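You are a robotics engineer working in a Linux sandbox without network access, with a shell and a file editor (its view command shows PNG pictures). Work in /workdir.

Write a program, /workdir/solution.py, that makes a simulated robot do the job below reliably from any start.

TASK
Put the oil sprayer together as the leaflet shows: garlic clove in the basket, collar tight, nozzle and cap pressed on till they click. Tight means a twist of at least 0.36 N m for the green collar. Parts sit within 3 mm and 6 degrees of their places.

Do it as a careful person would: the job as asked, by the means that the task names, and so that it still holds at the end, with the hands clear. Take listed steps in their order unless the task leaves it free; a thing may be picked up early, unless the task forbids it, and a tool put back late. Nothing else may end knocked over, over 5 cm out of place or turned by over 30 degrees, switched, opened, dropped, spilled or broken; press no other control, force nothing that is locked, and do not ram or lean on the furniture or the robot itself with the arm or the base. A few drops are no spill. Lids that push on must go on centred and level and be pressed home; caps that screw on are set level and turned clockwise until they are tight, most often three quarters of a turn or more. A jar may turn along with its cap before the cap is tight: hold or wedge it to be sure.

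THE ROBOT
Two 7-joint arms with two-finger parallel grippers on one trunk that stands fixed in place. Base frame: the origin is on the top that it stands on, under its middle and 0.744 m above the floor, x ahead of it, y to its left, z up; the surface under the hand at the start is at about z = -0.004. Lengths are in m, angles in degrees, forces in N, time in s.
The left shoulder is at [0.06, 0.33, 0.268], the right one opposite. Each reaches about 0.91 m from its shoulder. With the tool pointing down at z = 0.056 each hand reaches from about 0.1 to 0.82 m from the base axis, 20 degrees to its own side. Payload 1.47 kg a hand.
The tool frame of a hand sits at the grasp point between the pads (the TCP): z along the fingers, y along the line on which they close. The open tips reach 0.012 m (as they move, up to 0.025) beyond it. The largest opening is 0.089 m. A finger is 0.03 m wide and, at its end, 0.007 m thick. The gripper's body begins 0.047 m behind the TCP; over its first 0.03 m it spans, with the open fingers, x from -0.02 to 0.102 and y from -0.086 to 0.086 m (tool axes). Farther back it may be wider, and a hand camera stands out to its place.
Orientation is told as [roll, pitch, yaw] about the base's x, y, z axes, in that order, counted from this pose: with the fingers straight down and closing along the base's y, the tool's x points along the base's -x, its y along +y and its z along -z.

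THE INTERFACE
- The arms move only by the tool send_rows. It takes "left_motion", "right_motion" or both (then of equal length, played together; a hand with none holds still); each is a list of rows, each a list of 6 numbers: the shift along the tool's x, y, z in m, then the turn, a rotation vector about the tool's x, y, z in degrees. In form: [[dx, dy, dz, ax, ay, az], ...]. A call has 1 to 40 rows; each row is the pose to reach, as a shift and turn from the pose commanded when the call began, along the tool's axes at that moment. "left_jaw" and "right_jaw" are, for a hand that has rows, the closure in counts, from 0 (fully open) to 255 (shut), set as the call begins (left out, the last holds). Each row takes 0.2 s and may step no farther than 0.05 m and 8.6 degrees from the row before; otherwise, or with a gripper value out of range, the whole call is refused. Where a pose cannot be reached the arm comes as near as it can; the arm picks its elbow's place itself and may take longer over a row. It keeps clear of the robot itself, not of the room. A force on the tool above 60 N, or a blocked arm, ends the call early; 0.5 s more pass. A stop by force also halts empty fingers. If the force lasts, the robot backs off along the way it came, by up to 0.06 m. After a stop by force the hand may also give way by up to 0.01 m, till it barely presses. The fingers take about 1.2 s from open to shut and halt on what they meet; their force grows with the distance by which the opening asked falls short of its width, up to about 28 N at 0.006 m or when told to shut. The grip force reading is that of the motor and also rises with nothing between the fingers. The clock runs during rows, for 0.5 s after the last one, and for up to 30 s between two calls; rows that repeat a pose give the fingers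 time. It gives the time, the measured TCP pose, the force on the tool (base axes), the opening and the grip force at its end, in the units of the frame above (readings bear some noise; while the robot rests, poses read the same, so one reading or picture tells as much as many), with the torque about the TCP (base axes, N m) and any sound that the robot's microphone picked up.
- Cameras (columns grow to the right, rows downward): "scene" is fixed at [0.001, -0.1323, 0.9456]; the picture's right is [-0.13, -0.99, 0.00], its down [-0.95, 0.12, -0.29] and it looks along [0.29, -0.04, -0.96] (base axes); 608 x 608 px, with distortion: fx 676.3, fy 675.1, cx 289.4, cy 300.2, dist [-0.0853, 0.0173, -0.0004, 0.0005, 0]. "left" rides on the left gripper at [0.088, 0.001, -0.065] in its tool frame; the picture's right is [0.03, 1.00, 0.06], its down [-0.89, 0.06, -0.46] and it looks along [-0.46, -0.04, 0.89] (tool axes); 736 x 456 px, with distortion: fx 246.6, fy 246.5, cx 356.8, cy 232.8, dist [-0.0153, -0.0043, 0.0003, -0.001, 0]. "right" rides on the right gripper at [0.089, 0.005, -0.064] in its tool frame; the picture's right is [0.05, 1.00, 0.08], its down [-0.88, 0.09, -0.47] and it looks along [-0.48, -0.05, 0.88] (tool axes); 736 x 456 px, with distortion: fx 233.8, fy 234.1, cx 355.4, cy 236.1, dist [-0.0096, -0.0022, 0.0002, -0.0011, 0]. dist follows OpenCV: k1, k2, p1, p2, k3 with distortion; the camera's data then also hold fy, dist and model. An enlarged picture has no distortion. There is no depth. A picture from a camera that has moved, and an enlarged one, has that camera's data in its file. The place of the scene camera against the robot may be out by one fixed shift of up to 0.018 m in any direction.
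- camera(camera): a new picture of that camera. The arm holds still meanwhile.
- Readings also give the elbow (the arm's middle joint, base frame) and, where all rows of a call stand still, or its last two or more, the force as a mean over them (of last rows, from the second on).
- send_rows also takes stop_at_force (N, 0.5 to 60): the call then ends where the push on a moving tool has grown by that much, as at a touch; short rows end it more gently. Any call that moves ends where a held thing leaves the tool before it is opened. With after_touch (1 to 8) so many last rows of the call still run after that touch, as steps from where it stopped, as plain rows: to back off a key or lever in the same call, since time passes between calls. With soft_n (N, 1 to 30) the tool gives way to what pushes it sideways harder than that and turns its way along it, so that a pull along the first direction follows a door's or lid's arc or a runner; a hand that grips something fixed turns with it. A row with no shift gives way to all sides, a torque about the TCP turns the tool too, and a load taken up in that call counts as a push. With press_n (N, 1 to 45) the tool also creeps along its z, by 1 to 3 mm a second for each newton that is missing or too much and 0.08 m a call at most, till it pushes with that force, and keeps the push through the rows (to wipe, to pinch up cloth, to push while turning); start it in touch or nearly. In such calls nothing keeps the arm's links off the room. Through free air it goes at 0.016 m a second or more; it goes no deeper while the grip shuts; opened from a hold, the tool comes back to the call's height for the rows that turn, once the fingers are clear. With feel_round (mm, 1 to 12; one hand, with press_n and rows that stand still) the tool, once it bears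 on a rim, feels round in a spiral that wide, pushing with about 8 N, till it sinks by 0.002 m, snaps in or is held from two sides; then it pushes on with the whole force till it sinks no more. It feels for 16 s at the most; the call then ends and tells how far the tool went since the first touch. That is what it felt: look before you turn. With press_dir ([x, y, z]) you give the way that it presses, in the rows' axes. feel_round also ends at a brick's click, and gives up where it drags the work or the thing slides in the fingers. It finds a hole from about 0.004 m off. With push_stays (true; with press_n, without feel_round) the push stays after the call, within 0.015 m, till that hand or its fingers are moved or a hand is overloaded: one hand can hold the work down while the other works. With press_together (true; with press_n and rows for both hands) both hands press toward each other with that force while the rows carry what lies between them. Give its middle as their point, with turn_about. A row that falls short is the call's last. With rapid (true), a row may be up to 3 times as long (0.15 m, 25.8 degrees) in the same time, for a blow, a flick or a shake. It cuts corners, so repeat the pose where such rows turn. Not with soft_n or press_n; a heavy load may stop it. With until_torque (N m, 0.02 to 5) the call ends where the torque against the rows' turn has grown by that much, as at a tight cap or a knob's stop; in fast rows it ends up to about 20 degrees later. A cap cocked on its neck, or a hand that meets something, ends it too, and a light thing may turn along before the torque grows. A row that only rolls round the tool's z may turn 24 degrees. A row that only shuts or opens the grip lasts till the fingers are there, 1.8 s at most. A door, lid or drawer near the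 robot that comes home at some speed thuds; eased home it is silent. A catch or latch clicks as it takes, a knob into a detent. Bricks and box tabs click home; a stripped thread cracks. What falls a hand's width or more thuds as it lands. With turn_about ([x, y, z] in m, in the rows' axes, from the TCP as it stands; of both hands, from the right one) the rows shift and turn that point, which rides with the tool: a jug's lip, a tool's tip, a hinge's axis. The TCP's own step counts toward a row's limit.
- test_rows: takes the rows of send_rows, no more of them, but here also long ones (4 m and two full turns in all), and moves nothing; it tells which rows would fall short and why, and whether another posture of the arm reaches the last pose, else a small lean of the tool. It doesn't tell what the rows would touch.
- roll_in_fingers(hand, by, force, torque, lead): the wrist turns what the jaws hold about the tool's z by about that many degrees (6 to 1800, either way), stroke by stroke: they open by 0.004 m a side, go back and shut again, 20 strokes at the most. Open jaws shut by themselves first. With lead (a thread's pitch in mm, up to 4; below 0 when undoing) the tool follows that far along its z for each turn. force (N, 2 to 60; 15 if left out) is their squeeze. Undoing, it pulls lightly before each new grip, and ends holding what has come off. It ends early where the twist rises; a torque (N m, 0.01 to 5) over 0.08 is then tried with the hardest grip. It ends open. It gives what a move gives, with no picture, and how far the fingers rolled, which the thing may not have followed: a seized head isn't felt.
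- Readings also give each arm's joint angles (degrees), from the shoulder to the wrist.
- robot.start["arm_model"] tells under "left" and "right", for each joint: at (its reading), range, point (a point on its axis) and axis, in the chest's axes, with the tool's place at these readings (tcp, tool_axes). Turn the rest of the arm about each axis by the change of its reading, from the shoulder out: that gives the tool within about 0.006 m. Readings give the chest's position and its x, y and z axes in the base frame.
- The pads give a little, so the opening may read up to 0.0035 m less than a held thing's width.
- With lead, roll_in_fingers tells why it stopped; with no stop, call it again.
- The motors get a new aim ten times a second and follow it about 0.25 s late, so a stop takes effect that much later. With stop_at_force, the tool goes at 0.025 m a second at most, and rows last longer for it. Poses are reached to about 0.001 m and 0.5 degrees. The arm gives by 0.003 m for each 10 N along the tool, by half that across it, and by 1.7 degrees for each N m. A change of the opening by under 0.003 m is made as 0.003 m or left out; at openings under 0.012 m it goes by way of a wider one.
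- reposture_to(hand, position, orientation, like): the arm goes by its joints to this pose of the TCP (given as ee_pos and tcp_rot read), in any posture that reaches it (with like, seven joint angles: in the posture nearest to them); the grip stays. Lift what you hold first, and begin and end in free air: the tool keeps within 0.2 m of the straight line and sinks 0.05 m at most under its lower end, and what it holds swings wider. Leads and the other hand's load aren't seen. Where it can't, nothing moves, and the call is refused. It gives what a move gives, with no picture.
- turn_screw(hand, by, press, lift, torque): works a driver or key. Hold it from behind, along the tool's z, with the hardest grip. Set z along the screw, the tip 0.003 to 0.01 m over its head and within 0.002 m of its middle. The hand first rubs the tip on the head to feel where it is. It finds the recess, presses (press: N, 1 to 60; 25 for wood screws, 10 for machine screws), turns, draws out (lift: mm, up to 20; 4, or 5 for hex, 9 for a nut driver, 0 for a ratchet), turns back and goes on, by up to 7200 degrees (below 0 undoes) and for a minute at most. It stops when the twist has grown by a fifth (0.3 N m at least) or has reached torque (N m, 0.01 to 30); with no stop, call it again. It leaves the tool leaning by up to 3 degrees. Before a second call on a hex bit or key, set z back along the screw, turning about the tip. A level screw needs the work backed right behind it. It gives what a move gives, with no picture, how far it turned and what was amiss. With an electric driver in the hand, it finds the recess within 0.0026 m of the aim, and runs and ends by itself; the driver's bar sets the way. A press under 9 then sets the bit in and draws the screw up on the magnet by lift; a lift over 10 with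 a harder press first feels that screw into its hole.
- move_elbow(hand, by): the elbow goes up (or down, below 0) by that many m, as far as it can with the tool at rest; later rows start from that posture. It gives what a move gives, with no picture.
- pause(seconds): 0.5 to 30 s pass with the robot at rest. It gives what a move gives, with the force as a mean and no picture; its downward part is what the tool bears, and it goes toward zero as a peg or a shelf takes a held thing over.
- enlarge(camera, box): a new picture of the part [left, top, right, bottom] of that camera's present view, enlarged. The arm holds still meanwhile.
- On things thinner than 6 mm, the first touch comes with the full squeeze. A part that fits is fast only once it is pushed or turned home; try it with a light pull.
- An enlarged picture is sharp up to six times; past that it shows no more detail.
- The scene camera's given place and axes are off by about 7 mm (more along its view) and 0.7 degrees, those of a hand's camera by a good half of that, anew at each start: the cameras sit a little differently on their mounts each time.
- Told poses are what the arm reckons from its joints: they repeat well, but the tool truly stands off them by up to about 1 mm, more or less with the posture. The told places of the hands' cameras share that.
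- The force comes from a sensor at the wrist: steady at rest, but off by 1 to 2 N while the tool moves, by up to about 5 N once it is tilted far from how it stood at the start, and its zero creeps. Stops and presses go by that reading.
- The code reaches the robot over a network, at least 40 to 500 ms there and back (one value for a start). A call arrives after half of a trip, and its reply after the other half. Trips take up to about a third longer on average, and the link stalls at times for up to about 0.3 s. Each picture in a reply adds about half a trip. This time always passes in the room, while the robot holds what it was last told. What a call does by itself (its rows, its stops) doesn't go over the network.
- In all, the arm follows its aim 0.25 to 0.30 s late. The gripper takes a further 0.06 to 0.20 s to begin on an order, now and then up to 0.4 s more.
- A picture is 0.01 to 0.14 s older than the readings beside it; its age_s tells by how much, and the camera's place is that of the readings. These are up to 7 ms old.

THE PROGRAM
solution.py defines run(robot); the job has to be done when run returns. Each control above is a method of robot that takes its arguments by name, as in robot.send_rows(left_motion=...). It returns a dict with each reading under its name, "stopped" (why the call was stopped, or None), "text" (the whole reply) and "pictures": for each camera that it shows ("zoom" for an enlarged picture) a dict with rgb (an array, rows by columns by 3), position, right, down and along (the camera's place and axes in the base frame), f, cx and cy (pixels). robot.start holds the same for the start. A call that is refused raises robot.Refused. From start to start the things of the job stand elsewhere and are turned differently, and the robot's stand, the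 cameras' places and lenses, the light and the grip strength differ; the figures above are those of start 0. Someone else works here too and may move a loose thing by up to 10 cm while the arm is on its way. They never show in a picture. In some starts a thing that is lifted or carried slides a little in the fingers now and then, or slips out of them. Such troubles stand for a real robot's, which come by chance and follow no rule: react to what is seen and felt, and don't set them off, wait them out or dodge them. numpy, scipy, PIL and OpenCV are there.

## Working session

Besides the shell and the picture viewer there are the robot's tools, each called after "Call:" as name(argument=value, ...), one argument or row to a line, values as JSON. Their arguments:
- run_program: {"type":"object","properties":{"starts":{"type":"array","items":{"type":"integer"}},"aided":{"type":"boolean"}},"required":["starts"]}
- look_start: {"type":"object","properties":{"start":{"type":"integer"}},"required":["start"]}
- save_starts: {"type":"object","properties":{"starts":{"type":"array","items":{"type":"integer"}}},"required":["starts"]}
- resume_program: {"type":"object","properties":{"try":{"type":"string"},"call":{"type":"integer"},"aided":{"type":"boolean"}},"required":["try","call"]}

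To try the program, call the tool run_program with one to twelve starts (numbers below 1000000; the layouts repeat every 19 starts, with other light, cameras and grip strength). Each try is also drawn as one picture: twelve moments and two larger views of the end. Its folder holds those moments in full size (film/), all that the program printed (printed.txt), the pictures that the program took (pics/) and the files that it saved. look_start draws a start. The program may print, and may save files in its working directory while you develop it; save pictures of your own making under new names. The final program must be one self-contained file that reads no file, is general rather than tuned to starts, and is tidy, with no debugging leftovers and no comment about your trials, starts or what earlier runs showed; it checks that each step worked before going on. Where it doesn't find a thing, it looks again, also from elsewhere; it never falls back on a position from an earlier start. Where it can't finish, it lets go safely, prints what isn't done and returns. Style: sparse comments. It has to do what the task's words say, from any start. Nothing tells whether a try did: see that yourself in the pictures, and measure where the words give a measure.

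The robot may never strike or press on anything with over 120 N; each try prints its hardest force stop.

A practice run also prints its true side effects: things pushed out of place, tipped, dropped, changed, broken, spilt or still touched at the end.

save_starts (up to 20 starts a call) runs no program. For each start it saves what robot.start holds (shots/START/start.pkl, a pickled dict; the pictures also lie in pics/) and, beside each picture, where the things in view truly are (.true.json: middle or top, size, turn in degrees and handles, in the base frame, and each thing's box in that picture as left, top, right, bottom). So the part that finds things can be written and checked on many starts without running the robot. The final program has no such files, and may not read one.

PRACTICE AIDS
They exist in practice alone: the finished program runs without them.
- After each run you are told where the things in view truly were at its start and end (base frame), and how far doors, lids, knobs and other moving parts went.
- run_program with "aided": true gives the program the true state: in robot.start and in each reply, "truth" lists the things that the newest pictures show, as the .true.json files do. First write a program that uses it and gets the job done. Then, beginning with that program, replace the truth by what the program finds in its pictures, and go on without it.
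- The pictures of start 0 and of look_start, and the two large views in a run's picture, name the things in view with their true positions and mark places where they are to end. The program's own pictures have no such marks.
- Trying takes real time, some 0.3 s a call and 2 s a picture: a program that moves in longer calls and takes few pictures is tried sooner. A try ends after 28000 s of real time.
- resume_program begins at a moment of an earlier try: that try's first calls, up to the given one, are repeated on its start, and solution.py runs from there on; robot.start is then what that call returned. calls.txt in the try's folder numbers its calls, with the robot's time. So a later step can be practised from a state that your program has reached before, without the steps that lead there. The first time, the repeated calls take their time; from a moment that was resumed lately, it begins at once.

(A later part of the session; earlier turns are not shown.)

Call:
run_program(
  starts=[5,11,38,39,41,42,44,45,46,47,48,50],
  aided=true,
)

```text
start 5: the program ran to its end; ended at 507 s after 300 calls; force stops 0; side effects: none; picture: runs/025_start5/film.png
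truly, at the start (base frame, m): garlic oil bottle middle [0.216, -0.291, 0.056], turned -94.0 degrees; infuser basket middle [0.332, -0.26, 0.05], turned -130.0 degrees; peeled garlic clove middle [0.409, -0.164, 0.002], turned 38.0 degrees; blue seal middle [0.229, -0.142, 0.0], turned -98.0 degrees; white pump middle [0.412, -0.35, 0.031], turned -139.0 degrees; green collar middle [0.237, -0.4, 0.011], turned 127.0 degrees; green nozzle middle [0.26, -0.483, 0.003], turned -104.0 degrees; steel cap middle [0.318, -0.355, 0.015], turned -8.0 degrees; threaded spindle middle [0.33, 0.01, 0.047], turned 101.0 degrees; pasta press leaflet middle [0.506, 0.2, 0.133], turned -84.0 degrees; spindle holder middle [0.33, 0.01, 0.009], turned -79.0 degrees; oil sprayer leaflet middle [0.552, -0.247, 0.133], turned -84.0 degrees; pump holder middle [0.333, -0.132, 0.006], turned -91.0 degrees; red hand grip middle [0.313, 0.095, 0.002], turned -84.0 degrees; gas ring leaflet middle [0.596, -0.685, 0.133], turned -84.0 degrees; black thumb nut middle [0.267, 0.01, 0.003], turned 96.0 degrees
truly, at the end (base frame, m): garlic oil bottle middle [0.262, -0.197, 0.056], turned -97.0 degrees; infuser basket middle [0.263, -0.197, 0.065], turned -113.0 degrees; peeled garlic clove middle [0.264, -0.198, 0.021], turned 135.0 degrees; blue seal middle [0.263, -0.197, 0.12], turned -107.0 degrees; white pump middle [0.263, -0.197, 0.121], turned -135.0 degrees; green collar middle [0.262, -0.197, 0.123], turned -91.0 degrees; green nozzle middle [0.263, -0.197, 0.157], turned -35.0 degrees; steel cap middle [0.262, -0.197, 0.153], turned -8.0 degrees; threaded spindle middle [0.33, 0.01, 0.047], turned 101.0 degrees; red hand grip middle [0.313, 0.095, 0.002], turned -84.0 degrees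; spindle holder middle [0.33, 0.01, 0.009], turned -79.0 degrees; pasta press leaflet middle [0.506, 0.2, 0.133], turned -84.0 degrees; bronze press head middle [0.223, 0.086, 0.008], turned 96.0 degrees; black thumb nut middle [0.267, 0.01, 0.003], turned 96.0 degrees; pasta press stand middle [0.3, 0.242, 0.036], turned -81.0 degrees; bronze washer middle [0.235, -0.045, -0.003], turned -58.0 degrees

start 11: the program ran to its end; ended at 673 s after 380 calls; force stops 0; side effects: none; picture: runs/025_start11/film.png
truly, at the start (base frame, m): garlic oil bottle middle [0.267, -0.328, 0.053], turned 148.0 degrees; infuser basket middle [0.264, -0.175, 0.048], turned -137.0 degrees; peeled garlic clove middle [0.422, -0.298, 0.003], turned 91.0 degrees; blue seal middle [0.403, -0.388, 0.001], turned -140.0 degrees; white pump middle [0.373, -0.311, 0.03], turned 25.0 degrees; green collar middle [0.397, -0.527, 0.012], turned 87.0 degrees; green nozzle middle [0.301, -0.067, 0.004], turned -169.0 degrees; steel cap middle [0.286, -0.415, 0.015], turned -102.0 degrees; threaded spindle middle [0.392, -0.045, 0.049], turned 82.0 degrees; pasta press leaflet middle [0.581, 0.147, 0.135], turned -90.0 degrees; spindle holder middle [0.392, -0.045, 0.01], turned -98.0 degrees; red hand grip middle [0.39, 0.058, 0.003], turned -75.0 degrees; black thumb nut middle [0.332, 0.006, 0.004], turned 134.0 degrees; bronze press head middle [0.303, 0.065, 0.01], turned 102.0 degrees; bronze washer middle [0.27, -0.003, -0.001], turned -91.0 degrees; pump holder middle [0.353, -0.19, 0.007], turned -96.0 degrees
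truly, at the end (base frame, m): garlic oil bottle middle [0.268, -0.326, 0.053], turned 147.0 degrees; infuser basket middle [0.268, -0.327, 0.061], turned -137.0 degrees; peeled garlic clove middle [0.263, -0.328, 0.021], turned 117.0 degrees; blue seal middle [0.268, -0.326, 0.112], turned -102.0 degrees; white pump middle [0.268, -0.326, 0.113], turned 23.0 degrees; green collar middle [0.268, -0.326, 0.115], turned -148.0 degrees; green nozzle middle [0.35, -0.153, 0.009], turned 59.0 degrees; steel cap middle [0.286, -0.415, 0.015], turned -102.0 degrees; white piston middle [0.297, 0.415, 0.011], turned -97.0 degrees; fettuccine die middle [0.282, 0.33, 0.004], turned -60.0 degrees; gas ring leaflet middle [0.584, -0.743, 0.135], turned -90.0 degrees; oil sprayer leaflet middle [0.583, -0.303, 0.135], turned -90.0 degrees; pasta press stand middle [0.35, 0.201, 0.039], turned -76.0 degrees; pump holder middle [0.353, -0.19, 0.007], turned -96.0 degrees

start 38: the program ran to its end; ended at 1114 s after 668 calls; force stops 0; side effects: none; picture: runs/025_start38/film.png
truly, at the start (base frame, m): garlic oil bottle middle [0.246, -0.009, 0.055], turned 112.0 degrees; infuser basket middle [0.225, -0.135, 0.049], turned 9.0 degrees; peeled garlic clove middle [0.364, -0.38, 0.003], turned -146.0 degrees; blue seal middle [0.25, -0.31, 0.001], turned -92.0 degrees; white pump middle [0.308, -0.199, 0.031], turned -4.0 degrees; green collar middle [0.332, -0.261, 0.012], turned 171.0 degrees; green nozzle middle [0.44, 0.006, 0.004], turned 148.0 degrees; steel cap middle [0.2, -0.405, 0.015], turned -159.0 degrees; threaded spindle middle [0.403, 0.063, 0.054], turned 116.0 degrees; spindle holder middle [0.403, 0.063, 0.011], turned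 -64.0 degrees; pump holder middle [0.372, -0.103, 0.007], turned -113.0 degrees; pasta press leaflet middle [0.569, 0.204, 0.12], turned -89.0 degrees; oil sprayer leaflet middle [0.54, -0.242, 0.12], turned -95.0 degrees; black thumb nut middle [0.326, 0.05, 0.005], turned 100.0 degrees; red hand grip middle [0.378, 0.15, 0.003], turned -95.0 degrees; bronze press head middle [0.269, 0.141, 0.01], turned 96.0 degrees
truly, at the end (base frame, m): garlic oil bottle middle [0.39, -0.319, 0.055], turned 71.0 degrees; infuser basket middle [0.389, -0.32, 0.063], turned -34.0 degrees; peeled garlic clove middle [0.389, -0.32, 0.021], turned -92.0 degrees; blue seal middle [0.39, -0.319, 0.116], turned -95.0 degrees; white pump middle [0.39, -0.319, 0.117], turned -6.0 degrees; green collar middle [0.39, -0.319, 0.119], turned -77.0 degrees; green nozzle middle [0.39, -0.319, 0.161], turned 72.0 degrees; steel cap middle [0.2, -0.405, 0.015], turned -159.0 degrees; gas ring leaflet middle [0.48, -0.673, 0.12], turned -96.0 degrees; fettuccine die middle [0.288, 0.433, 0.003], turned -101.0 degrees; pasta press stand middle [0.337, 0.285, 0.037], turned -95.0 degrees; white piston middle [0.32, 0.551, 0.011], turned -72.0 degrees; oil sprayer leaflet middle [0.54, -0.242, 0.12], turned -95.0 degrees; pasta press leaflet middle [0.569, 0.204, 0.12], turned -89.0 degrees; red hand grip middle [0.378, 0.15, 0.003], turned -95.0 degrees

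start 39: the program ran to its end; ended at 414 s after 185 calls; force stops 0; side effects: none; picture: runs/025_start39/film.png
truly, at the start (base frame, m): garlic oil bottle middle [0.225, -0.156, 0.052], turned -124.0 degrees; infuser basket middle [0.402, -0.119, 0.047], turned 106.0 degrees; peeled garlic clove middle [0.286, -0.246, 0.003], turned 137.0 degrees; blue seal middle [0.405, -0.044, 0.002], turned -99.0 degrees; white pump middle [0.357, -0.356, 0.03], turned 167.0 degrees; green collar middle [0.344, -0.192, 0.011], turned 172.0 degrees; green nozzle middle [0.263, -0.332, 0.004], turned 124.0 degrees; steel cap middle [0.359, -0.275, 0.015], turned -104.0 degrees; gas ring leaflet middle [0.485, -0.666, 0.135], turned -96.0 degrees; threaded spindle middle [0.377, 0.038, 0.053], turned 47.0 degrees; oil sprayer leaflet middle [0.54, -0.218, 0.135], turned -93.0 degrees; spindle holder middle [0.377, 0.038, 0.012], turned -133.0 degrees; pump holder middle [0.29, -0.092, 0.007], turned -74.0 degrees; black thumb nut middle [0.281, 0.051, 0.005], turned 93.0 degrees; red hand grip middle [0.375, 0.137, 0.003], turned -55.0 degrees; bronze washer middle [0.223, 0.059, -0.001], turned -122.0 degrees
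truly, at the end (base frame, m): garlic oil bottle middle [0.225, -0.156, 0.052], turned -124.0 degrees; infuser basket middle [0.437, -0.023, 0.014], turned 179.0 degrees; peeled garlic clove middle [0.286, -0.246, 0.003], turned 137.0 degrees; blue seal middle [0.413, -0.045, 0.011], turned -97.0 degrees; white pump middle [0.357, -0.356, 0.03], turned 167.0 degrees; green collar middle [0.344, -0.192, 0.011], turned 172.0 degrees; green nozzle middle [0.263, -0.332, 0.004], turned 124.0 degrees; steel cap middle [0.359, -0.275, 0.015], turned -104.0 degrees; gas ring leaflet middle [0.485, -0.666, 0.135], turned -96.0 degrees; fettuccine die middle [0.325, 0.452, 0.004], turned -54.0 degrees; white piston middle [0.315, 0.539, 0.011], turned -115.0 degrees; pasta press stand middle [0.294, 0.269, 0.036], turned -94.0 degrees; pasta press leaflet middle [0.565, 0.232, 0.135], turned -93.0 degrees; oil sprayer leaflet middle [0.54, -0.218, 0.135], turned -93.0 degrees

start 41: the program ran to its end; ended at 864 s after 459 calls; force stops 1, the hardest at 60 N; side effects: none; picture: runs/025_start41/film.png
truly, at the start (base frame, m): garlic oil bottle middle [0.235, -0.237, 0.052], turned 99.0 degrees; infuser basket middle [0.28, -0.062, 0.046], turned 75.0 degrees; peeled garlic clove middle [0.27, -0.316, 0.003], turned -24.0 degrees; blue seal middle [0.295, -0.266, 0.001], turned 105.0 degrees; white pump middle [0.355, -0.262, 0.03], turned 161.0 degrees; green collar middle [0.393, -0.332, 0.011], turned -14.0 degrees; green nozzle middle [0.388, -0.398, 0.004], turned -42.0 degrees; steel cap middle [0.249, -0.448, 0.015], turned 89.0 degrees; threaded spindle middle [0.413, 0.014, 0.052], turned 67.0 degrees; spindle holder middle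 [0.413, 0.014, 0.011], turned -113.0 degrees; black thumb nut middle [0.347, 0.05, 0.005], turned 73.0 degrees; pump holder middle [0.388, -0.139, 0.007], turned -104.0 degrees; oil sprayer leaflet middle [0.562, -0.262, 0.135], turned -93.0 degrees; bronze washer middle [0.272, 0.018, -0.001], turned -123.0 degrees; red hand grip middle [0.406, 0.11, 0.004], turned -95.0 degrees; bronze press head middle [0.3, 0.106, 0.01], turned 93.0 degrees
truly, at the end (base frame, m): garlic oil bottle middle [0.235, -0.233, 0.052], turned 96.0 degrees; infuser basket middle [0.235, -0.232, 0.059], turned 72.0 degrees; peeled garlic clove middle [0.235, -0.231, 0.02], turned 98.0 degrees; blue seal middle [0.235, -0.232, 0.109], turned 101.0 degrees; white pump middle [0.235, -0.232, 0.11], turned 156.0 degrees; green collar middle [0.235, -0.233, 0.112], turned 73.0 degrees; green nozzle middle [0.277, -0.239, 0.004], turned -81.0 degrees; steel cap middle [0.249, -0.448, 0.015], turned 89.0 degrees; gas ring leaflet middle [0.537, -0.702, 0.135], turned -93.0 degrees; fettuccine die middle [0.326, 0.384, 0.004], turned -137.0 degrees; white piston middle [0.319, 0.509, 0.01], turned -72.0 degrees; pasta press stand middle [0.335, 0.257, 0.039], turned -95.0 degrees; oil sprayer leaflet middle [0.562, -0.262, 0.135], turned -93.0 degrees; pasta press leaflet middle [0.588, 0.187, 0.135], turned -93.0 degrees

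start 42: the program ran to its end; ended at 768 s after 413 calls; force stops 0; side effects: spray nozzle is still touched; picture: runs/025_start42/film.png
truly, at the start (base frame, m): garlic oil bottle middle [0.213, -0.194, 0.06], turned 109.0 degrees; infuser basket middle [0.409, -0.057, 0.054], turned 155.0 degrees; peeled garlic clove middle [0.27, -0.069, 0.007], turned 5.0 degrees; blue seal middle [0.325, -0.394, 0.005], turned 176.0 degrees; white pump middle [0.397, -0.185, 0.036], turned 45.0 degrees; green collar middle [0.188, -0.261, 0.016], turned 32.0 degrees; green nozzle middle [0.319, -0.317, 0.008], turned -168.0 degrees; steel cap middle [0.334, -0.245, 0.02], turned 94.0 degrees; gas ring leaflet middle [0.497, -0.639, 0.136], turned -92.0 degrees; threaded spindle middle [0.396, 0.109, 0.058], turned 98.0 degrees; pump holder middle [0.345, -0.052, 0.011], turned -95.0 degrees; black thumb nut middle [0.327, 0.091, 0.009], turned 102.0 degrees; bronze washer middle [0.274, 0.085, 0.002], turned -111.0 degrees; spindle holder middle [0.396, 0.109, 0.015], turned -82.0 degrees; oil sprayer leaflet middle [0.55, -0.194, 0.136], turned -95.0 degrees; bronze press head middle [0.315, 0.181, 0.014], turned 59.0 degrees
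truly, at the end (base frame, m): garlic oil bottle middle [0.18, -0.042, 0.061], turned 117.0 degrees; infuser basket middle [0.179, -0.041, 0.069], turned 163.0 degrees; peeled garlic clove middle [0.178, -0.042, 0.026], turned 8.0 degrees; blue seal middle [0.18, -0.04, 0.123], turned -145.0 degrees; white pump middle [0.18, -0.04, 0.124], turned 53.0 degrees; green collar middle [0.18, -0.041, 0.127], turned -31.0 degrees; green nozzle middle [0.181, -0.04, 0.164], turned -148.0 degrees; steel cap middle [0.334, -0.245, 0.02], turned 94.0 degrees; pump holder middle [0.345, -0.052, 0.011], turned -95.0 degrees; bronze washer middle [0.274, 0.085, 0.002], turned -111.0 degrees; black thumb nut middle [0.327, 0.091, 0.009], turned 102.0 degrees; threaded spindle middle [0.396, 0.109, 0.058], turned 98.0 degrees; bronze press head middle [0.315, 0.181, 0.014], turned 59.0 degrees; spindle holder middle [0.396, 0.109, 0.015], turned -82.0 degrees; pasta press stand middle [0.335, 0.32, 0.04], turned -95.0 degrees; fettuccine die middle [0.262, 0.436, 0.008], turned -124.0 degrees

start 44: the program ran to its end; ended at 960 s after 528 calls; force stops 0; side effects: none; picture: runs/025_start44/film.png
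truly, at the start (base frame, m): garlic oil bottle middle [0.206, -0.14, 0.05], turned 159.0 degrees; infuser basket middle [0.395, -0.058, 0.045], turned -47.0 degrees; peeled garlic clove middle [0.287, -0.217, -0.001], turned 54.0 degrees; blue seal middle [0.242, 0.0, -0.003], turned -109.0 degrees; white pump middle [0.229, -0.251, 0.027], turned -98.0 degrees; green collar middle [0.314, -0.381, 0.007], turned 97.0 degrees; green nozzle middle [0.35, -0.318, 0.0], turned -61.0 degrees; steel cap middle [0.2, -0.341, 0.011], turned 99.0 degrees; threaded spindle middle [0.39, 0.034, 0.043], turned 65.0 degrees; spindle holder middle [0.39, 0.034, 0.006], turned -115.0 degrees; pump holder middle [0.324, -0.093, 0.003], turned -95.0 degrees; oil sprayer leaflet middle [0.528, -0.237, 0.13], turned -95.0 degrees; black thumb nut middle [0.318, 0.073, 0.0], turned 79.0 degrees; bronze washer middle [0.248, 0.063, -0.006], turned -103.0 degrees; red hand grip middle [0.372, 0.146, -0.002], turned -80.0 degrees; bronze press head middle [0.274, 0.144, 0.005], turned 81.0 degrees
truly, at the end (base frame, m): garlic oil bottle middle [0.212, -0.134, 0.05], turned 158.0 degrees; infuser basket middle [0.213, -0.135, 0.058], turned -36.0 degrees; peeled garlic clove middle [0.213, -0.136, 0.016], turned 84.0 degrees; blue seal middle [0.212, -0.135, 0.111], turned 57.0 degrees; white pump middle [0.212, -0.135, 0.112], turned -104.0 degrees; green collar middle [0.212, -0.134, 0.114], turned 132.0 degrees; green nozzle middle [0.097, -0.167, -0.001], turned 31.0 degrees; steel cap middle [0.2, -0.341, 0.011], turned 99.0 degrees; gas ring leaflet middle [0.461, -0.706, 0.13], turned -98.0 degrees; fettuccine die middle [0.294, 0.448, 0.0], turned -138.0 degrees; pasta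 press stand middle [0.318, 0.279, 0.036], turned -95.0 degrees; white piston middle [0.278, 0.515, 0.007], turned -86.0 degrees; pasta press leaflet middle [0.568, 0.211, 0.13], turned -95.0 degrees; oil sprayer leaflet middle [0.528, -0.237, 0.13], turned -95.0 degrees

start 45: the program ran to its end; ended at 487 s after 201 calls; force stops 0; side effects: none; picture: runs/025_start45/film.png
truly, at the start (base frame, m): garlic oil bottle middle [0.296, -0.433, 0.051], turned 162.0 degrees; infuser basket middle [0.353, -0.513, 0.046], turned -16.0 degrees; peeled garlic clove middle [0.361, -0.334, -0.001], turned 31.0 degrees; blue seal middle [0.375, -0.237, -0.002], turned 27.0 degrees; white pump middle [0.185, -0.36, 0.028], turned -18.0 degrees; green collar middle [0.229, -0.587, 0.008], turned -175.0 degrees; green nozzle middle [0.258, -0.375, 0.001], turned -144.0 degrees; steel cap middle [0.229, -0.463, 0.012], turned 64.0 degrees; threaded spindle middle [0.318, -0.095, 0.052], turned 80.0 degrees; pasta press leaflet middle [0.486, 0.108, 0.131], turned -86.0 degrees; spindle holder middle [0.318, -0.095, 0.008], turned -100.0 degrees; red hand grip middle [0.3, 0.018, -0.001], turned -101.0 degrees; black thumb nut middle [0.242, -0.076, 0.001], turned 94.0 degrees; bronze press head middle [0.2, 0.001, 0.007], turned 94.0 degrees; bronze washer middle [0.207, -0.11, -0.006], turned -110.0 degrees; pasta press stand middle [0.266, 0.153, 0.036], turned -79.0 degrees
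truly, at the end (base frame, m): garlic oil bottle middle [0.24, -0.18, 0.051], turned -145.0 degrees; infuser basket middle [0.325, -0.586, 0.011], turned -21.0 degrees; peeled garlic clove middle [0.361, -0.334, -0.001], turned 31.0 degrees; blue seal middle [0.375, -0.237, -0.002], turned 27.0 degrees; white pump middle [0.185, -0.36, 0.028], turned -18.0 degrees; green collar middle [0.229, -0.587, 0.008], turned -175.0 degrees; green nozzle middle [0.258, -0.375, 0.001], turned -144.0 degrees; steel cap middle [0.229, -0.463, 0.012], turned 64.0 degrees; oil sprayer leaflet middle [0.521, -0.34, 0.131], turned -86.0 degrees; white piston middle [0.188, 0.332, 0.008], turned -71.0 degrees; pump holder middle [0.298, -0.245, 0.02], turned -81.0 degrees; gas ring leaflet middle [0.539, -0.798, 0.131], turned -84.0 degrees; fettuccine die middle [0.157, 0.257, 0.0], turned -89.0 degrees; pasta press stand middle [0.266, 0.153, 0.036], turned -79.0 degrees; pasta press leaflet middle [0.486, 0.108, 0.131], turned -86.0 degrees

start 46: the program ran to its end; ended at 435 s after 191 calls; force stops 0; side effects: none; picture: runs/025_start46/film.png
truly, at the start (base frame, m): garlic oil bottle middle [0.382, -0.486, 0.062], turned -31.0 degrees; infuser basket middle [0.383, -0.33, 0.056], turned -113.0 degrees; peeled garlic clove middle [0.239, -0.189, 0.006], turned -21.0 degrees; blue seal middle [0.21, -0.293, 0.005], turned -28.0 degrees; white pump middle [0.383, -0.207, 0.037], turned 121.0 degrees; green collar middle [0.219, -0.464, 0.016], turned -170.0 degrees; green nozzle middle [0.283, -0.413, 0.008], turned 157.0 degrees; steel cap middle [0.345, -0.408, 0.02], turned -28.0 degrees; oil sprayer leaflet middle [0.531, -0.374, 0.131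], turned -89.0 degrees; pasta press leaflet middle [0.522, 0.076, 0.131], turned -89.0 degrees; threaded spindle middle [0.362, -0.128, 0.058], turned 90.0 degrees; gas ring leaflet middle [0.504, -0.828, 0.131], turned -89.0 degrees; red hand grip middle [0.345, 0.0, 0.006], turned -118.0 degrees; spindle holder middle [0.362, -0.128, 0.015], turned -90.0 degrees; bronze press head middle [0.258, -0.021, 0.014], turned 128.0 degrees; pasta press stand middle [0.323, 0.136, 0.043], turned -92.0 degrees
truly, at the end (base frame, m): garlic oil bottle middle [0.193, -0.119, 0.065], turned -31.0 degrees; infuser basket middle [0.383, -0.33, 0.056], turned -113.0 degrees; peeled garlic clove middle [0.239, -0.189, 0.006], turned -21.0 degrees; blue seal middle [0.21, -0.293, 0.005], turned -28.0 degrees; white pump middle [0.383, -0.207, 0.037], turned 121.0 degrees; green collar middle [0.219, -0.464, 0.016], turned -170.0 degrees; green nozzle middle [0.283, -0.413, 0.008], turned 157.0 degrees; steel cap middle [0.345, -0.408, 0.02], turned -28.0 degrees; oil sprayer leaflet middle [0.531, -0.374, 0.131], turned -89.0 degrees; white piston middle [0.233, 0.359, 0.013], turned -125.0 degrees; fettuccine die middle [0.269, 0.277, 0.007], turned -77.0 degrees; pump holder middle [0.313, -0.254, 0.01], turned -89.0 degrees; gas ring leaflet middle [0.504, -0.828, 0.131], turned -89.0 degrees; pasta press stand middle [0.323, 0.136, 0.043], turned -92.0 degrees

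start 47: the program ran to its end; ended at 1139 s after 618 calls; force stops 0; side effects: none; picture: runs/025_start47/film.png
truly, at the start (base frame, m): garlic oil bottle middle [0.328, -0.412, 0.051], turned -98.0 degrees; infuser basket middle [0.423, -0.208, 0.045], turned 165.0 degrees; peeled garlic clove middle [0.332, -0.485, 0.0], turned -20.0 degrees; blue seal middle [0.255, -0.213, -0.002], turned -114.0 degrees; white pump middle [0.217, -0.407, 0.028], turned -154.0 degrees; green collar middle [0.185, -0.56, 0.009], turned -107.0 degrees; green nozzle middle [0.317, -0.354, 0.001], turned 35.0 degrees; steel cap middle [0.37, -0.591, 0.012], turned -92.0 degrees; threaded spindle middle [0.398, -0.102, 0.052], turned 97.0 degrees; spindle holder middle [0.398, -0.102, 0.009], turned -83.0 degrees; black thumb nut middle [0.328, -0.094, 0.002], turned 41.0 degrees; bronze press head middle [0.332, 0.01, 0.008], turned 78.0 degrees; red hand grip middle [0.42, 0.002, 0.001], turned -70.0 degrees; bronze washer middle [0.274, -0.083, -0.004], turned -117.0 degrees; pasta press leaflet middle [0.6, 0.062, 0.128], turned -96.0 degrees; pasta press stand middle [0.393, 0.15, 0.033], turned -95.0 degrees
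truly, at the end (base frame, m): garlic oil bottle middle [0.206, -0.126, 0.051], turned -103.0 degrees; infuser basket middle [0.206, -0.126, 0.059], turned -160.0 degrees; peeled garlic clove middle [0.208, -0.126, 0.017], turned 24.0 degrees; blue seal middle [0.206, -0.126, 0.11], turned -100.0 degrees; white pump middle [0.206, -0.126, 0.111], turned -147.0 degrees; green collar middle [0.206, -0.126, 0.114], turned 174.0 degrees; green nozzle middle [0.159, -0.465, 0.001], turned -150.0 degrees; steel cap middle [0.37, -0.591, 0.012], turned -92.0 degrees; oil sprayer leaflet middle [0.554, -0.385, 0.128], turned -96.0 degrees; white piston middle [0.31, 0.363, 0.009], turned -98.0 degrees; fettuccine die middle [0.266, 0.273, 0.001], turned -129.0 degrees; pump holder middle [0.334, -0.248, 0.004], turned -89.0 degrees; gas ring leaflet middle [0.511, -0.84, 0.128], turned -96.0 degrees; pasta press stand middle [0.393, 0.15, 0.033], turned -95.0 degrees

start 48: the program ran to its end; ended at 548 s after 303 calls; force stops 0; side effects: none; picture: runs/025_start48/film.png
truly, at the start (base frame, m): garlic oil bottle middle [0.283, -0.261, 0.052], turned -98.0 degrees; infuser basket middle [0.393, -0.099, 0.047], turned 76.0 degrees; peeled garlic clove middle [0.439, -0.119, 0.003], turned -175.0 degrees; blue seal middle [0.284, -0.09, 0.001], turned 16.0 degrees; white pump middle [0.355, -0.357, 0.03], turned -85.0 degrees; green collar middle [0.388, -0.416, 0.011], turned -38.0 degrees; green nozzle middle [0.254, -0.433, 0.004], turned 123.0 degrees; steel cap middle [0.233, -0.345, 0.014], turned -38.0 degrees; threaded spindle middle [0.418, -0.036, 0.055], turned 84.0 degrees; spindle holder middle [0.418, -0.036, 0.012],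 turned -96.0 degrees; black thumb nut middle [0.348, -0.039, 0.005], turned 90.0 degrees; bronze press head middle [0.349, 0.059, 0.011], turned 96.0 degrees; red hand grip middle [0.436, 0.058, 0.003], turned -113.0 degrees; bronze washer middle [0.292, -0.029, -0.002], turned -92.0 degrees; oil sprayer leaflet middle [0.548, -0.335, 0.119], turned -95.0 degrees; pasta press leaflet middle [0.591, 0.122, 0.119], turned -97.0 degrees
truly, at the end (base frame, m): garlic oil bottle middle [0.286, -0.264, 0.052], turned -100.0 degrees; infuser basket middle [0.286, -0.264, 0.06], turned 74.0 degrees; blue seal middle [0.286, -0.265, 0.11], turned 16.0 degrees; white pump middle [0.287, -0.265, 0.111], turned -84.0 degrees; green collar middle [0.286, -0.264, 0.114], turned 101.0 degrees; green nozzle middle [0.286, -0.265, 0.144], turned 123.0 degrees; steel cap middle [0.286, -0.264, 0.141], turned -38.0 degrees; white piston middle [0.357, 0.353, 0.011], turned -100.0 degrees; oil sprayer leaflet middle [0.548, -0.335, 0.119], turned -95.0 degrees; fettuccine die middle [0.299, 0.316, 0.003], turned -59.0 degrees; gas ring leaflet middle [0.533, -0.766, 0.119], turned -96.0 degrees; pasta press stand middle [0.394, 0.198, 0.037], turned -60.0 degrees; pump holder middle [0.394, -0.233, 0.006], turned -96.0 degrees

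start 50: the program ran to its end; ended at 464 s after 254 calls; force stops 0; side effects: none; picture: runs/025_start50/film.png
truly, at the start (base frame, m): garlic oil bottle middle [0.365, -0.325, 0.06], turned 61.0 degrees; infuser basket middle [0.253, -0.125, 0.054], turned -166.0 degrees; peeled garlic clove middle [0.265, -0.494, 0.006], turned -15.0 degrees; blue seal middle [0.245, -0.31, 0.004], turned -122.0 degrees; white pump middle [0.392, -0.418, 0.036], turned -84.0 degrees; green collar middle [0.45, -0.458, 0.015], turned -97.0 degrees; green nozzle middle [0.288, -0.452, 0.007], turned 94.0 degrees; steel cap middle [0.437, -0.291, 0.019], turned 123.0 degrees; threaded spindle middle [0.407, -0.04, 0.051], turned 111.0 degrees; spindle holder middle [0.407, -0.04, 0.013], turned -69.0 degrees; black thumb nut middle [0.311, -0.076, 0.007], turned 100.0 degrees; bronze washer middle [0.308, -0.026, 0.001], turned -139.0 degrees; pump holder middle [0.362, -0.19, 0.01], turned -71.0 degrees; red hand grip middle [0.376, 0.044, 0.005], turned -99.0 degrees; bronze press head middle [0.286, 0.034, 0.012], turned 85.0 degrees; pasta press leaflet middle [0.549, 0.139, 0.132], turned -85.0 degrees
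truly, at the end (base frame, m): garlic oil bottle middle [0.368, -0.327, 0.06], turned 59.0 degrees; infuser basket middle [0.369, -0.327, 0.069], turned -171.0 degrees; peeled garlic clove middle [0.369, -0.324, 0.025], turned 24.0 degrees; blue seal middle [0.369, -0.327, 0.124], turned -122.0 degrees; white pump middle [0.369, -0.327, 0.125], turned -89.0 degrees; green collar middle [0.368, -0.327, 0.127], turned -145.0 degrees; green nozzle middle [0.369, -0.327, 0.162], turned 86.0 degrees; steel cap middle [0.368, -0.327, 0.157], turned 124.0 degrees; threaded spindle middle [0.407, -0.04, 0.051], turned 111.0 degrees; pasta press stand middle [0.333, 0.168, 0.041], turned -63.0 degrees; bronze press head middle [0.286, 0.034, 0.012], turned 85.0 degrees; red hand grip middle [0.376, 0.044, 0.005], turned -99.0 degrees; pasta press leaflet middle [0.549, 0.139, 0.132], turned -85.0 degrees; bronze washer middle [0.308, -0.026, 0.001], turned -139.0 degrees; spindle holder middle [0.407, -0.04, 0.013], turned -69.0 degrees; black thumb nut middle [0.311, -0.076, 0.007], turned 100.0 degrees
```

```bash
cd /workdir && for d in runs/025_*; do echo "== $d"; grep -E "TROUBLE|END|Trace|Error" $d/notes.txt | cut -c1-330; done
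```

```text
== runs/025_start11
212 968s TROUBLE the nozzle does not sit in its place
246 1020s TROUBLE the nozzle was not found
280 1066s TROUBLE the nozzle was not found
312 1114s TROUBLE the nozzle was not found
344 1163s TROUBLE the nozzle was not found
378 1213s TROUBLE the nozzle was not found
380 1215s END bas[0.0 -1.0 0.5] t0 clo[-5.0 -2.0 -2.5] t148 sea[0.0 0.0 -0.1] t0 pum[0.0 0.0 -0.1] t0 col[0.0 0.0 -0.3] t0 noz[82.0 173.0 -140.4] t90 BAD cap[18.0 -89.0 -128.5] t0 BAD ['thud'] 672.7
== runs/025_start38
89 331s TROUBLE the part slipped out of the fingers
279 1090s TROUBLE the nozzle does not sit in its place
352 1259s TROUBLE the nozzle does not sit in its place
408 1362s TROUBLE the nozzle does not sit in its place
491 1535s TROUBLE the nozzle does not sit in its place
575 1703s TROUBLE the nozzle does not sit in its place
666 1936s TROUBLE the nozzle does not sit in its place
668 1938s END bas[-1.0 -1.0 0.0] t0 clo[-1.0 -1.0 2.0] t0 sea[0.0 0.0 -1.0] t0 pum[0.0 0.0 -1.0] t0 col[0.0 0.0 -1.0] t0 noz[0.0 0.0 8.6] t1 BAD cap[-190.0 -86.0 -133.0] t0 BAD [] 1113.8
== runs/025_start39
38 232s TROUBLE the part slipped out of the fingers
68 300s TROUBLE the basket was not found
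97 395s TROUBLE the basket was not found
125 479s TROUBLE the basket was not found
153 560s TROUBLE the basket was not found
182 626s TROUBLE the basket was not found
185 642s END bas[212.0 133.0 -22.2] t88 BAD clo[61.0 -90.0 -15.1] t0 BAD sea[188.0 111.0 -108.2] t42 BAD pum[132.0 -200.0 -80.9] t0 BAD col[119.0 -36.0 -101.6] t0 BAD noz[38.0 -176.0 -138.7] t0 BAD cap[134.0 -119.0 -125.1] t0 BAD [] 413.9
== runs/025_start41
65 301s TROUBLE the part slipped out of the fingers
247 1102s TROUBLE the nozzle does not sit in its place
303 1210s TROUBLE the nozzle does not sit in its place
341 1271s TROUBLE the nozzle is no longer where it was
379 1330s TROUBLE the nozzle is no longer where it was
419 1388s TROUBLE the nozzle is no longer where it was
457 1442s TROUBLE the nozzle is no longer where it was
459 1445s END bas[0.0 1.0 -0.1] t0 clo[0.0 2.0 -0.9] t60 sea[0.0 1.0 0.8] t0 pum[0.0 1.0 0.8] t0 col[0.0 0.0 0.3] t0 noz[42.0 -6.0 -138.4] t90 BAD cap[14.0 -215.0 -124.0] t0 BAD ['thud'] 863.9
== runs/025_start42
110 364s TROUBLE the seal does not sit in its place
188 509s TROUBLE the collar is no longer where it was
352 1320s TROUBLE the nozzle does not sit in its place
398 1398s TROUBLE the pump is no longer where it was
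413 1478s END bas[-1.0 1.0 0.8] t1 clo[-2.0 0.0 -0.3] t61 sea[0.0 2.0 1.1] t1 pum[0.0 2.0 0.5] t1 col[0.0 2.0 1.2] t1 noz[1.0 2.0 6.1] t1 BAD cap[154.0 -203.0 -134.3] t0 BAD [] 767.9
== runs/025_start44
82 290s TROUBLE the part slipped out of the fingers
278 1126s TROUBLE the nozzle does not sit in its place
369 1356s TROUBLE the nozzle does not sit in its place
406 1408s TROUBLE the nozzle is no longer where it was
448 1469s TROUBLE the fingers missed the nozzle
488 1524s TROUBLE the nozzle is no longer where it was
525 1573s TROUBLE the nozzle is no longer where it was
528 1577s END bas[1.0 -1.0 -0.9] t0 clo[1.0 -2.0 -1.9] t120 sea[0.0 -1.0 -1.0] t0 pum[0.0 -1.0 -1.3] t0 col[0.0 0.0 -1.1] t0 noz[-115.0 -33.0 -150.2] t90 BAD cap[-12.0 -207.0 -131.9] t0 BAD ['thud'] 960.3
== runs/025_start45
54 243s TROUBLE the part slipped out of the fingers
84 311s TROUBLE the basket was not found
113 415s TROUBLE the basket was not found
141 504s TROUBLE the basket was not found
169 594s TROUBLE the basket was not found
198 668s TROUBLE the basket was not found
201 685s END bas[85.0 -406.0 -20.1] t88 BAD clo[121.0 -154.0 -16.1] t0 BAD sea[135.0 -57.0 -116.0] t0 BAD pum[-55.0 -180.0 -86.7] t0 BAD col[-11.0 -407.0 -108.9] t0 BAD noz[18.0 -195.0 -148.6] t0 BAD cap[-11.0 -283.0 -134.1] t0 BAD [] 487.1
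== runs/025_start46
45 279s TROUBLE the bottle is no longer where it was
74 366s TROUBLE not found: bottle
103 454s TROUBLE not found: bottle
131 542s TROUBLE not found: bottle
159 610s TROUBLE not found: bottle
188 680s TROUBLE not found: bottle
191 694s END bas[190.0 -211.0 -13.1] t0 BAD clo[46.0 -70.0 -15.2] t0 BAD sea[17.0 -174.0 -121.8] t0 BAD pum[190.0 -88.0 -90.6] t0 BAD col[26.0 -345.0 -114.2] t0 BAD noz[90.0 -294.0 -156.6] t0 BAD cap[152.0 -289.0 -141.1] t0 BAD [] 435.3
== runs/025_start47
128 433s TROUBLE send_rows was refused: row 5 steps farther than a row can; nothing moved
304 1308s TROUBLE the nozzle does not sit in its place
366 1427s TROUBLE the nozzle does not sit in its place
447 1608s TROUBLE the nozzle does not sit in its place
528 1805s TROUBLE the nozzle does not sit in its place
581 1902s TROUBLE the nozzle does not sit in its place
614 1952s TROUBLE send_rows was refused: row 6 steps farther than a row can; nothing moved
616 1955s END bas[0.0 0.0 0.4] t0 clo[2.0 0.0 -1.6] t120 sea[0.0 0.0 -0.1] t0 pum[0.0 0.0 0.2] t0 col[0.0 0.0 -0.3] t0 noz[-47.0 -339.0 -145.7] t90 BAD cap[164.0 -465.0 -129.6] t0 BAD ['thud, thud'] 1138.4
== runs/025_start48
267 1052s TROUBLE the right hand met something on its way
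303 1102s END bas[0.0 0.0 -0.3] t0 clo[0.0 0.0 -1.2] t60 sea[0.0 -1.0 -0.2] t0 pum[1.0 -1.0 -0.6] t0 col[0.0 0.0 -0.5] t0 noz[0.0 -1.0 0.1] t1 cap[0.0 0.0 -0.2] t0 ['snap'] 548.0
== runs/025_start5
112 364s TROUBLE send_rows was refused: row 1 steps farther than a row can; nothing moved
299 1078s END bas[1.0 0.0 -0.6] t0 clo[2.0 -1.0 -2.7] t120 sea[1.0 0.0 -0.9] t0 pum[1.0 0.0 -0.6] t0 col[0.0 0.0 -1.6] t0 noz[1.0 0.0 -0.6] t0 cap[0.0 0.0 -0.6] t0 ['snap'] 506.5
== runs/025_start50
254 1028s END bas[1.0 0.0 -0.6] t0 clo[1.0 3.0 -1.7] t60 sea[1.0 0.0 -0.9] t0 pum[1.0 0.0 -0.6] t0 col[0.0 0.0 -0.6] t0 noz[1.0 0.0 0.4] t1 cap[0.0 0.0 -0.6] t0 ['snap'] 463.9
```

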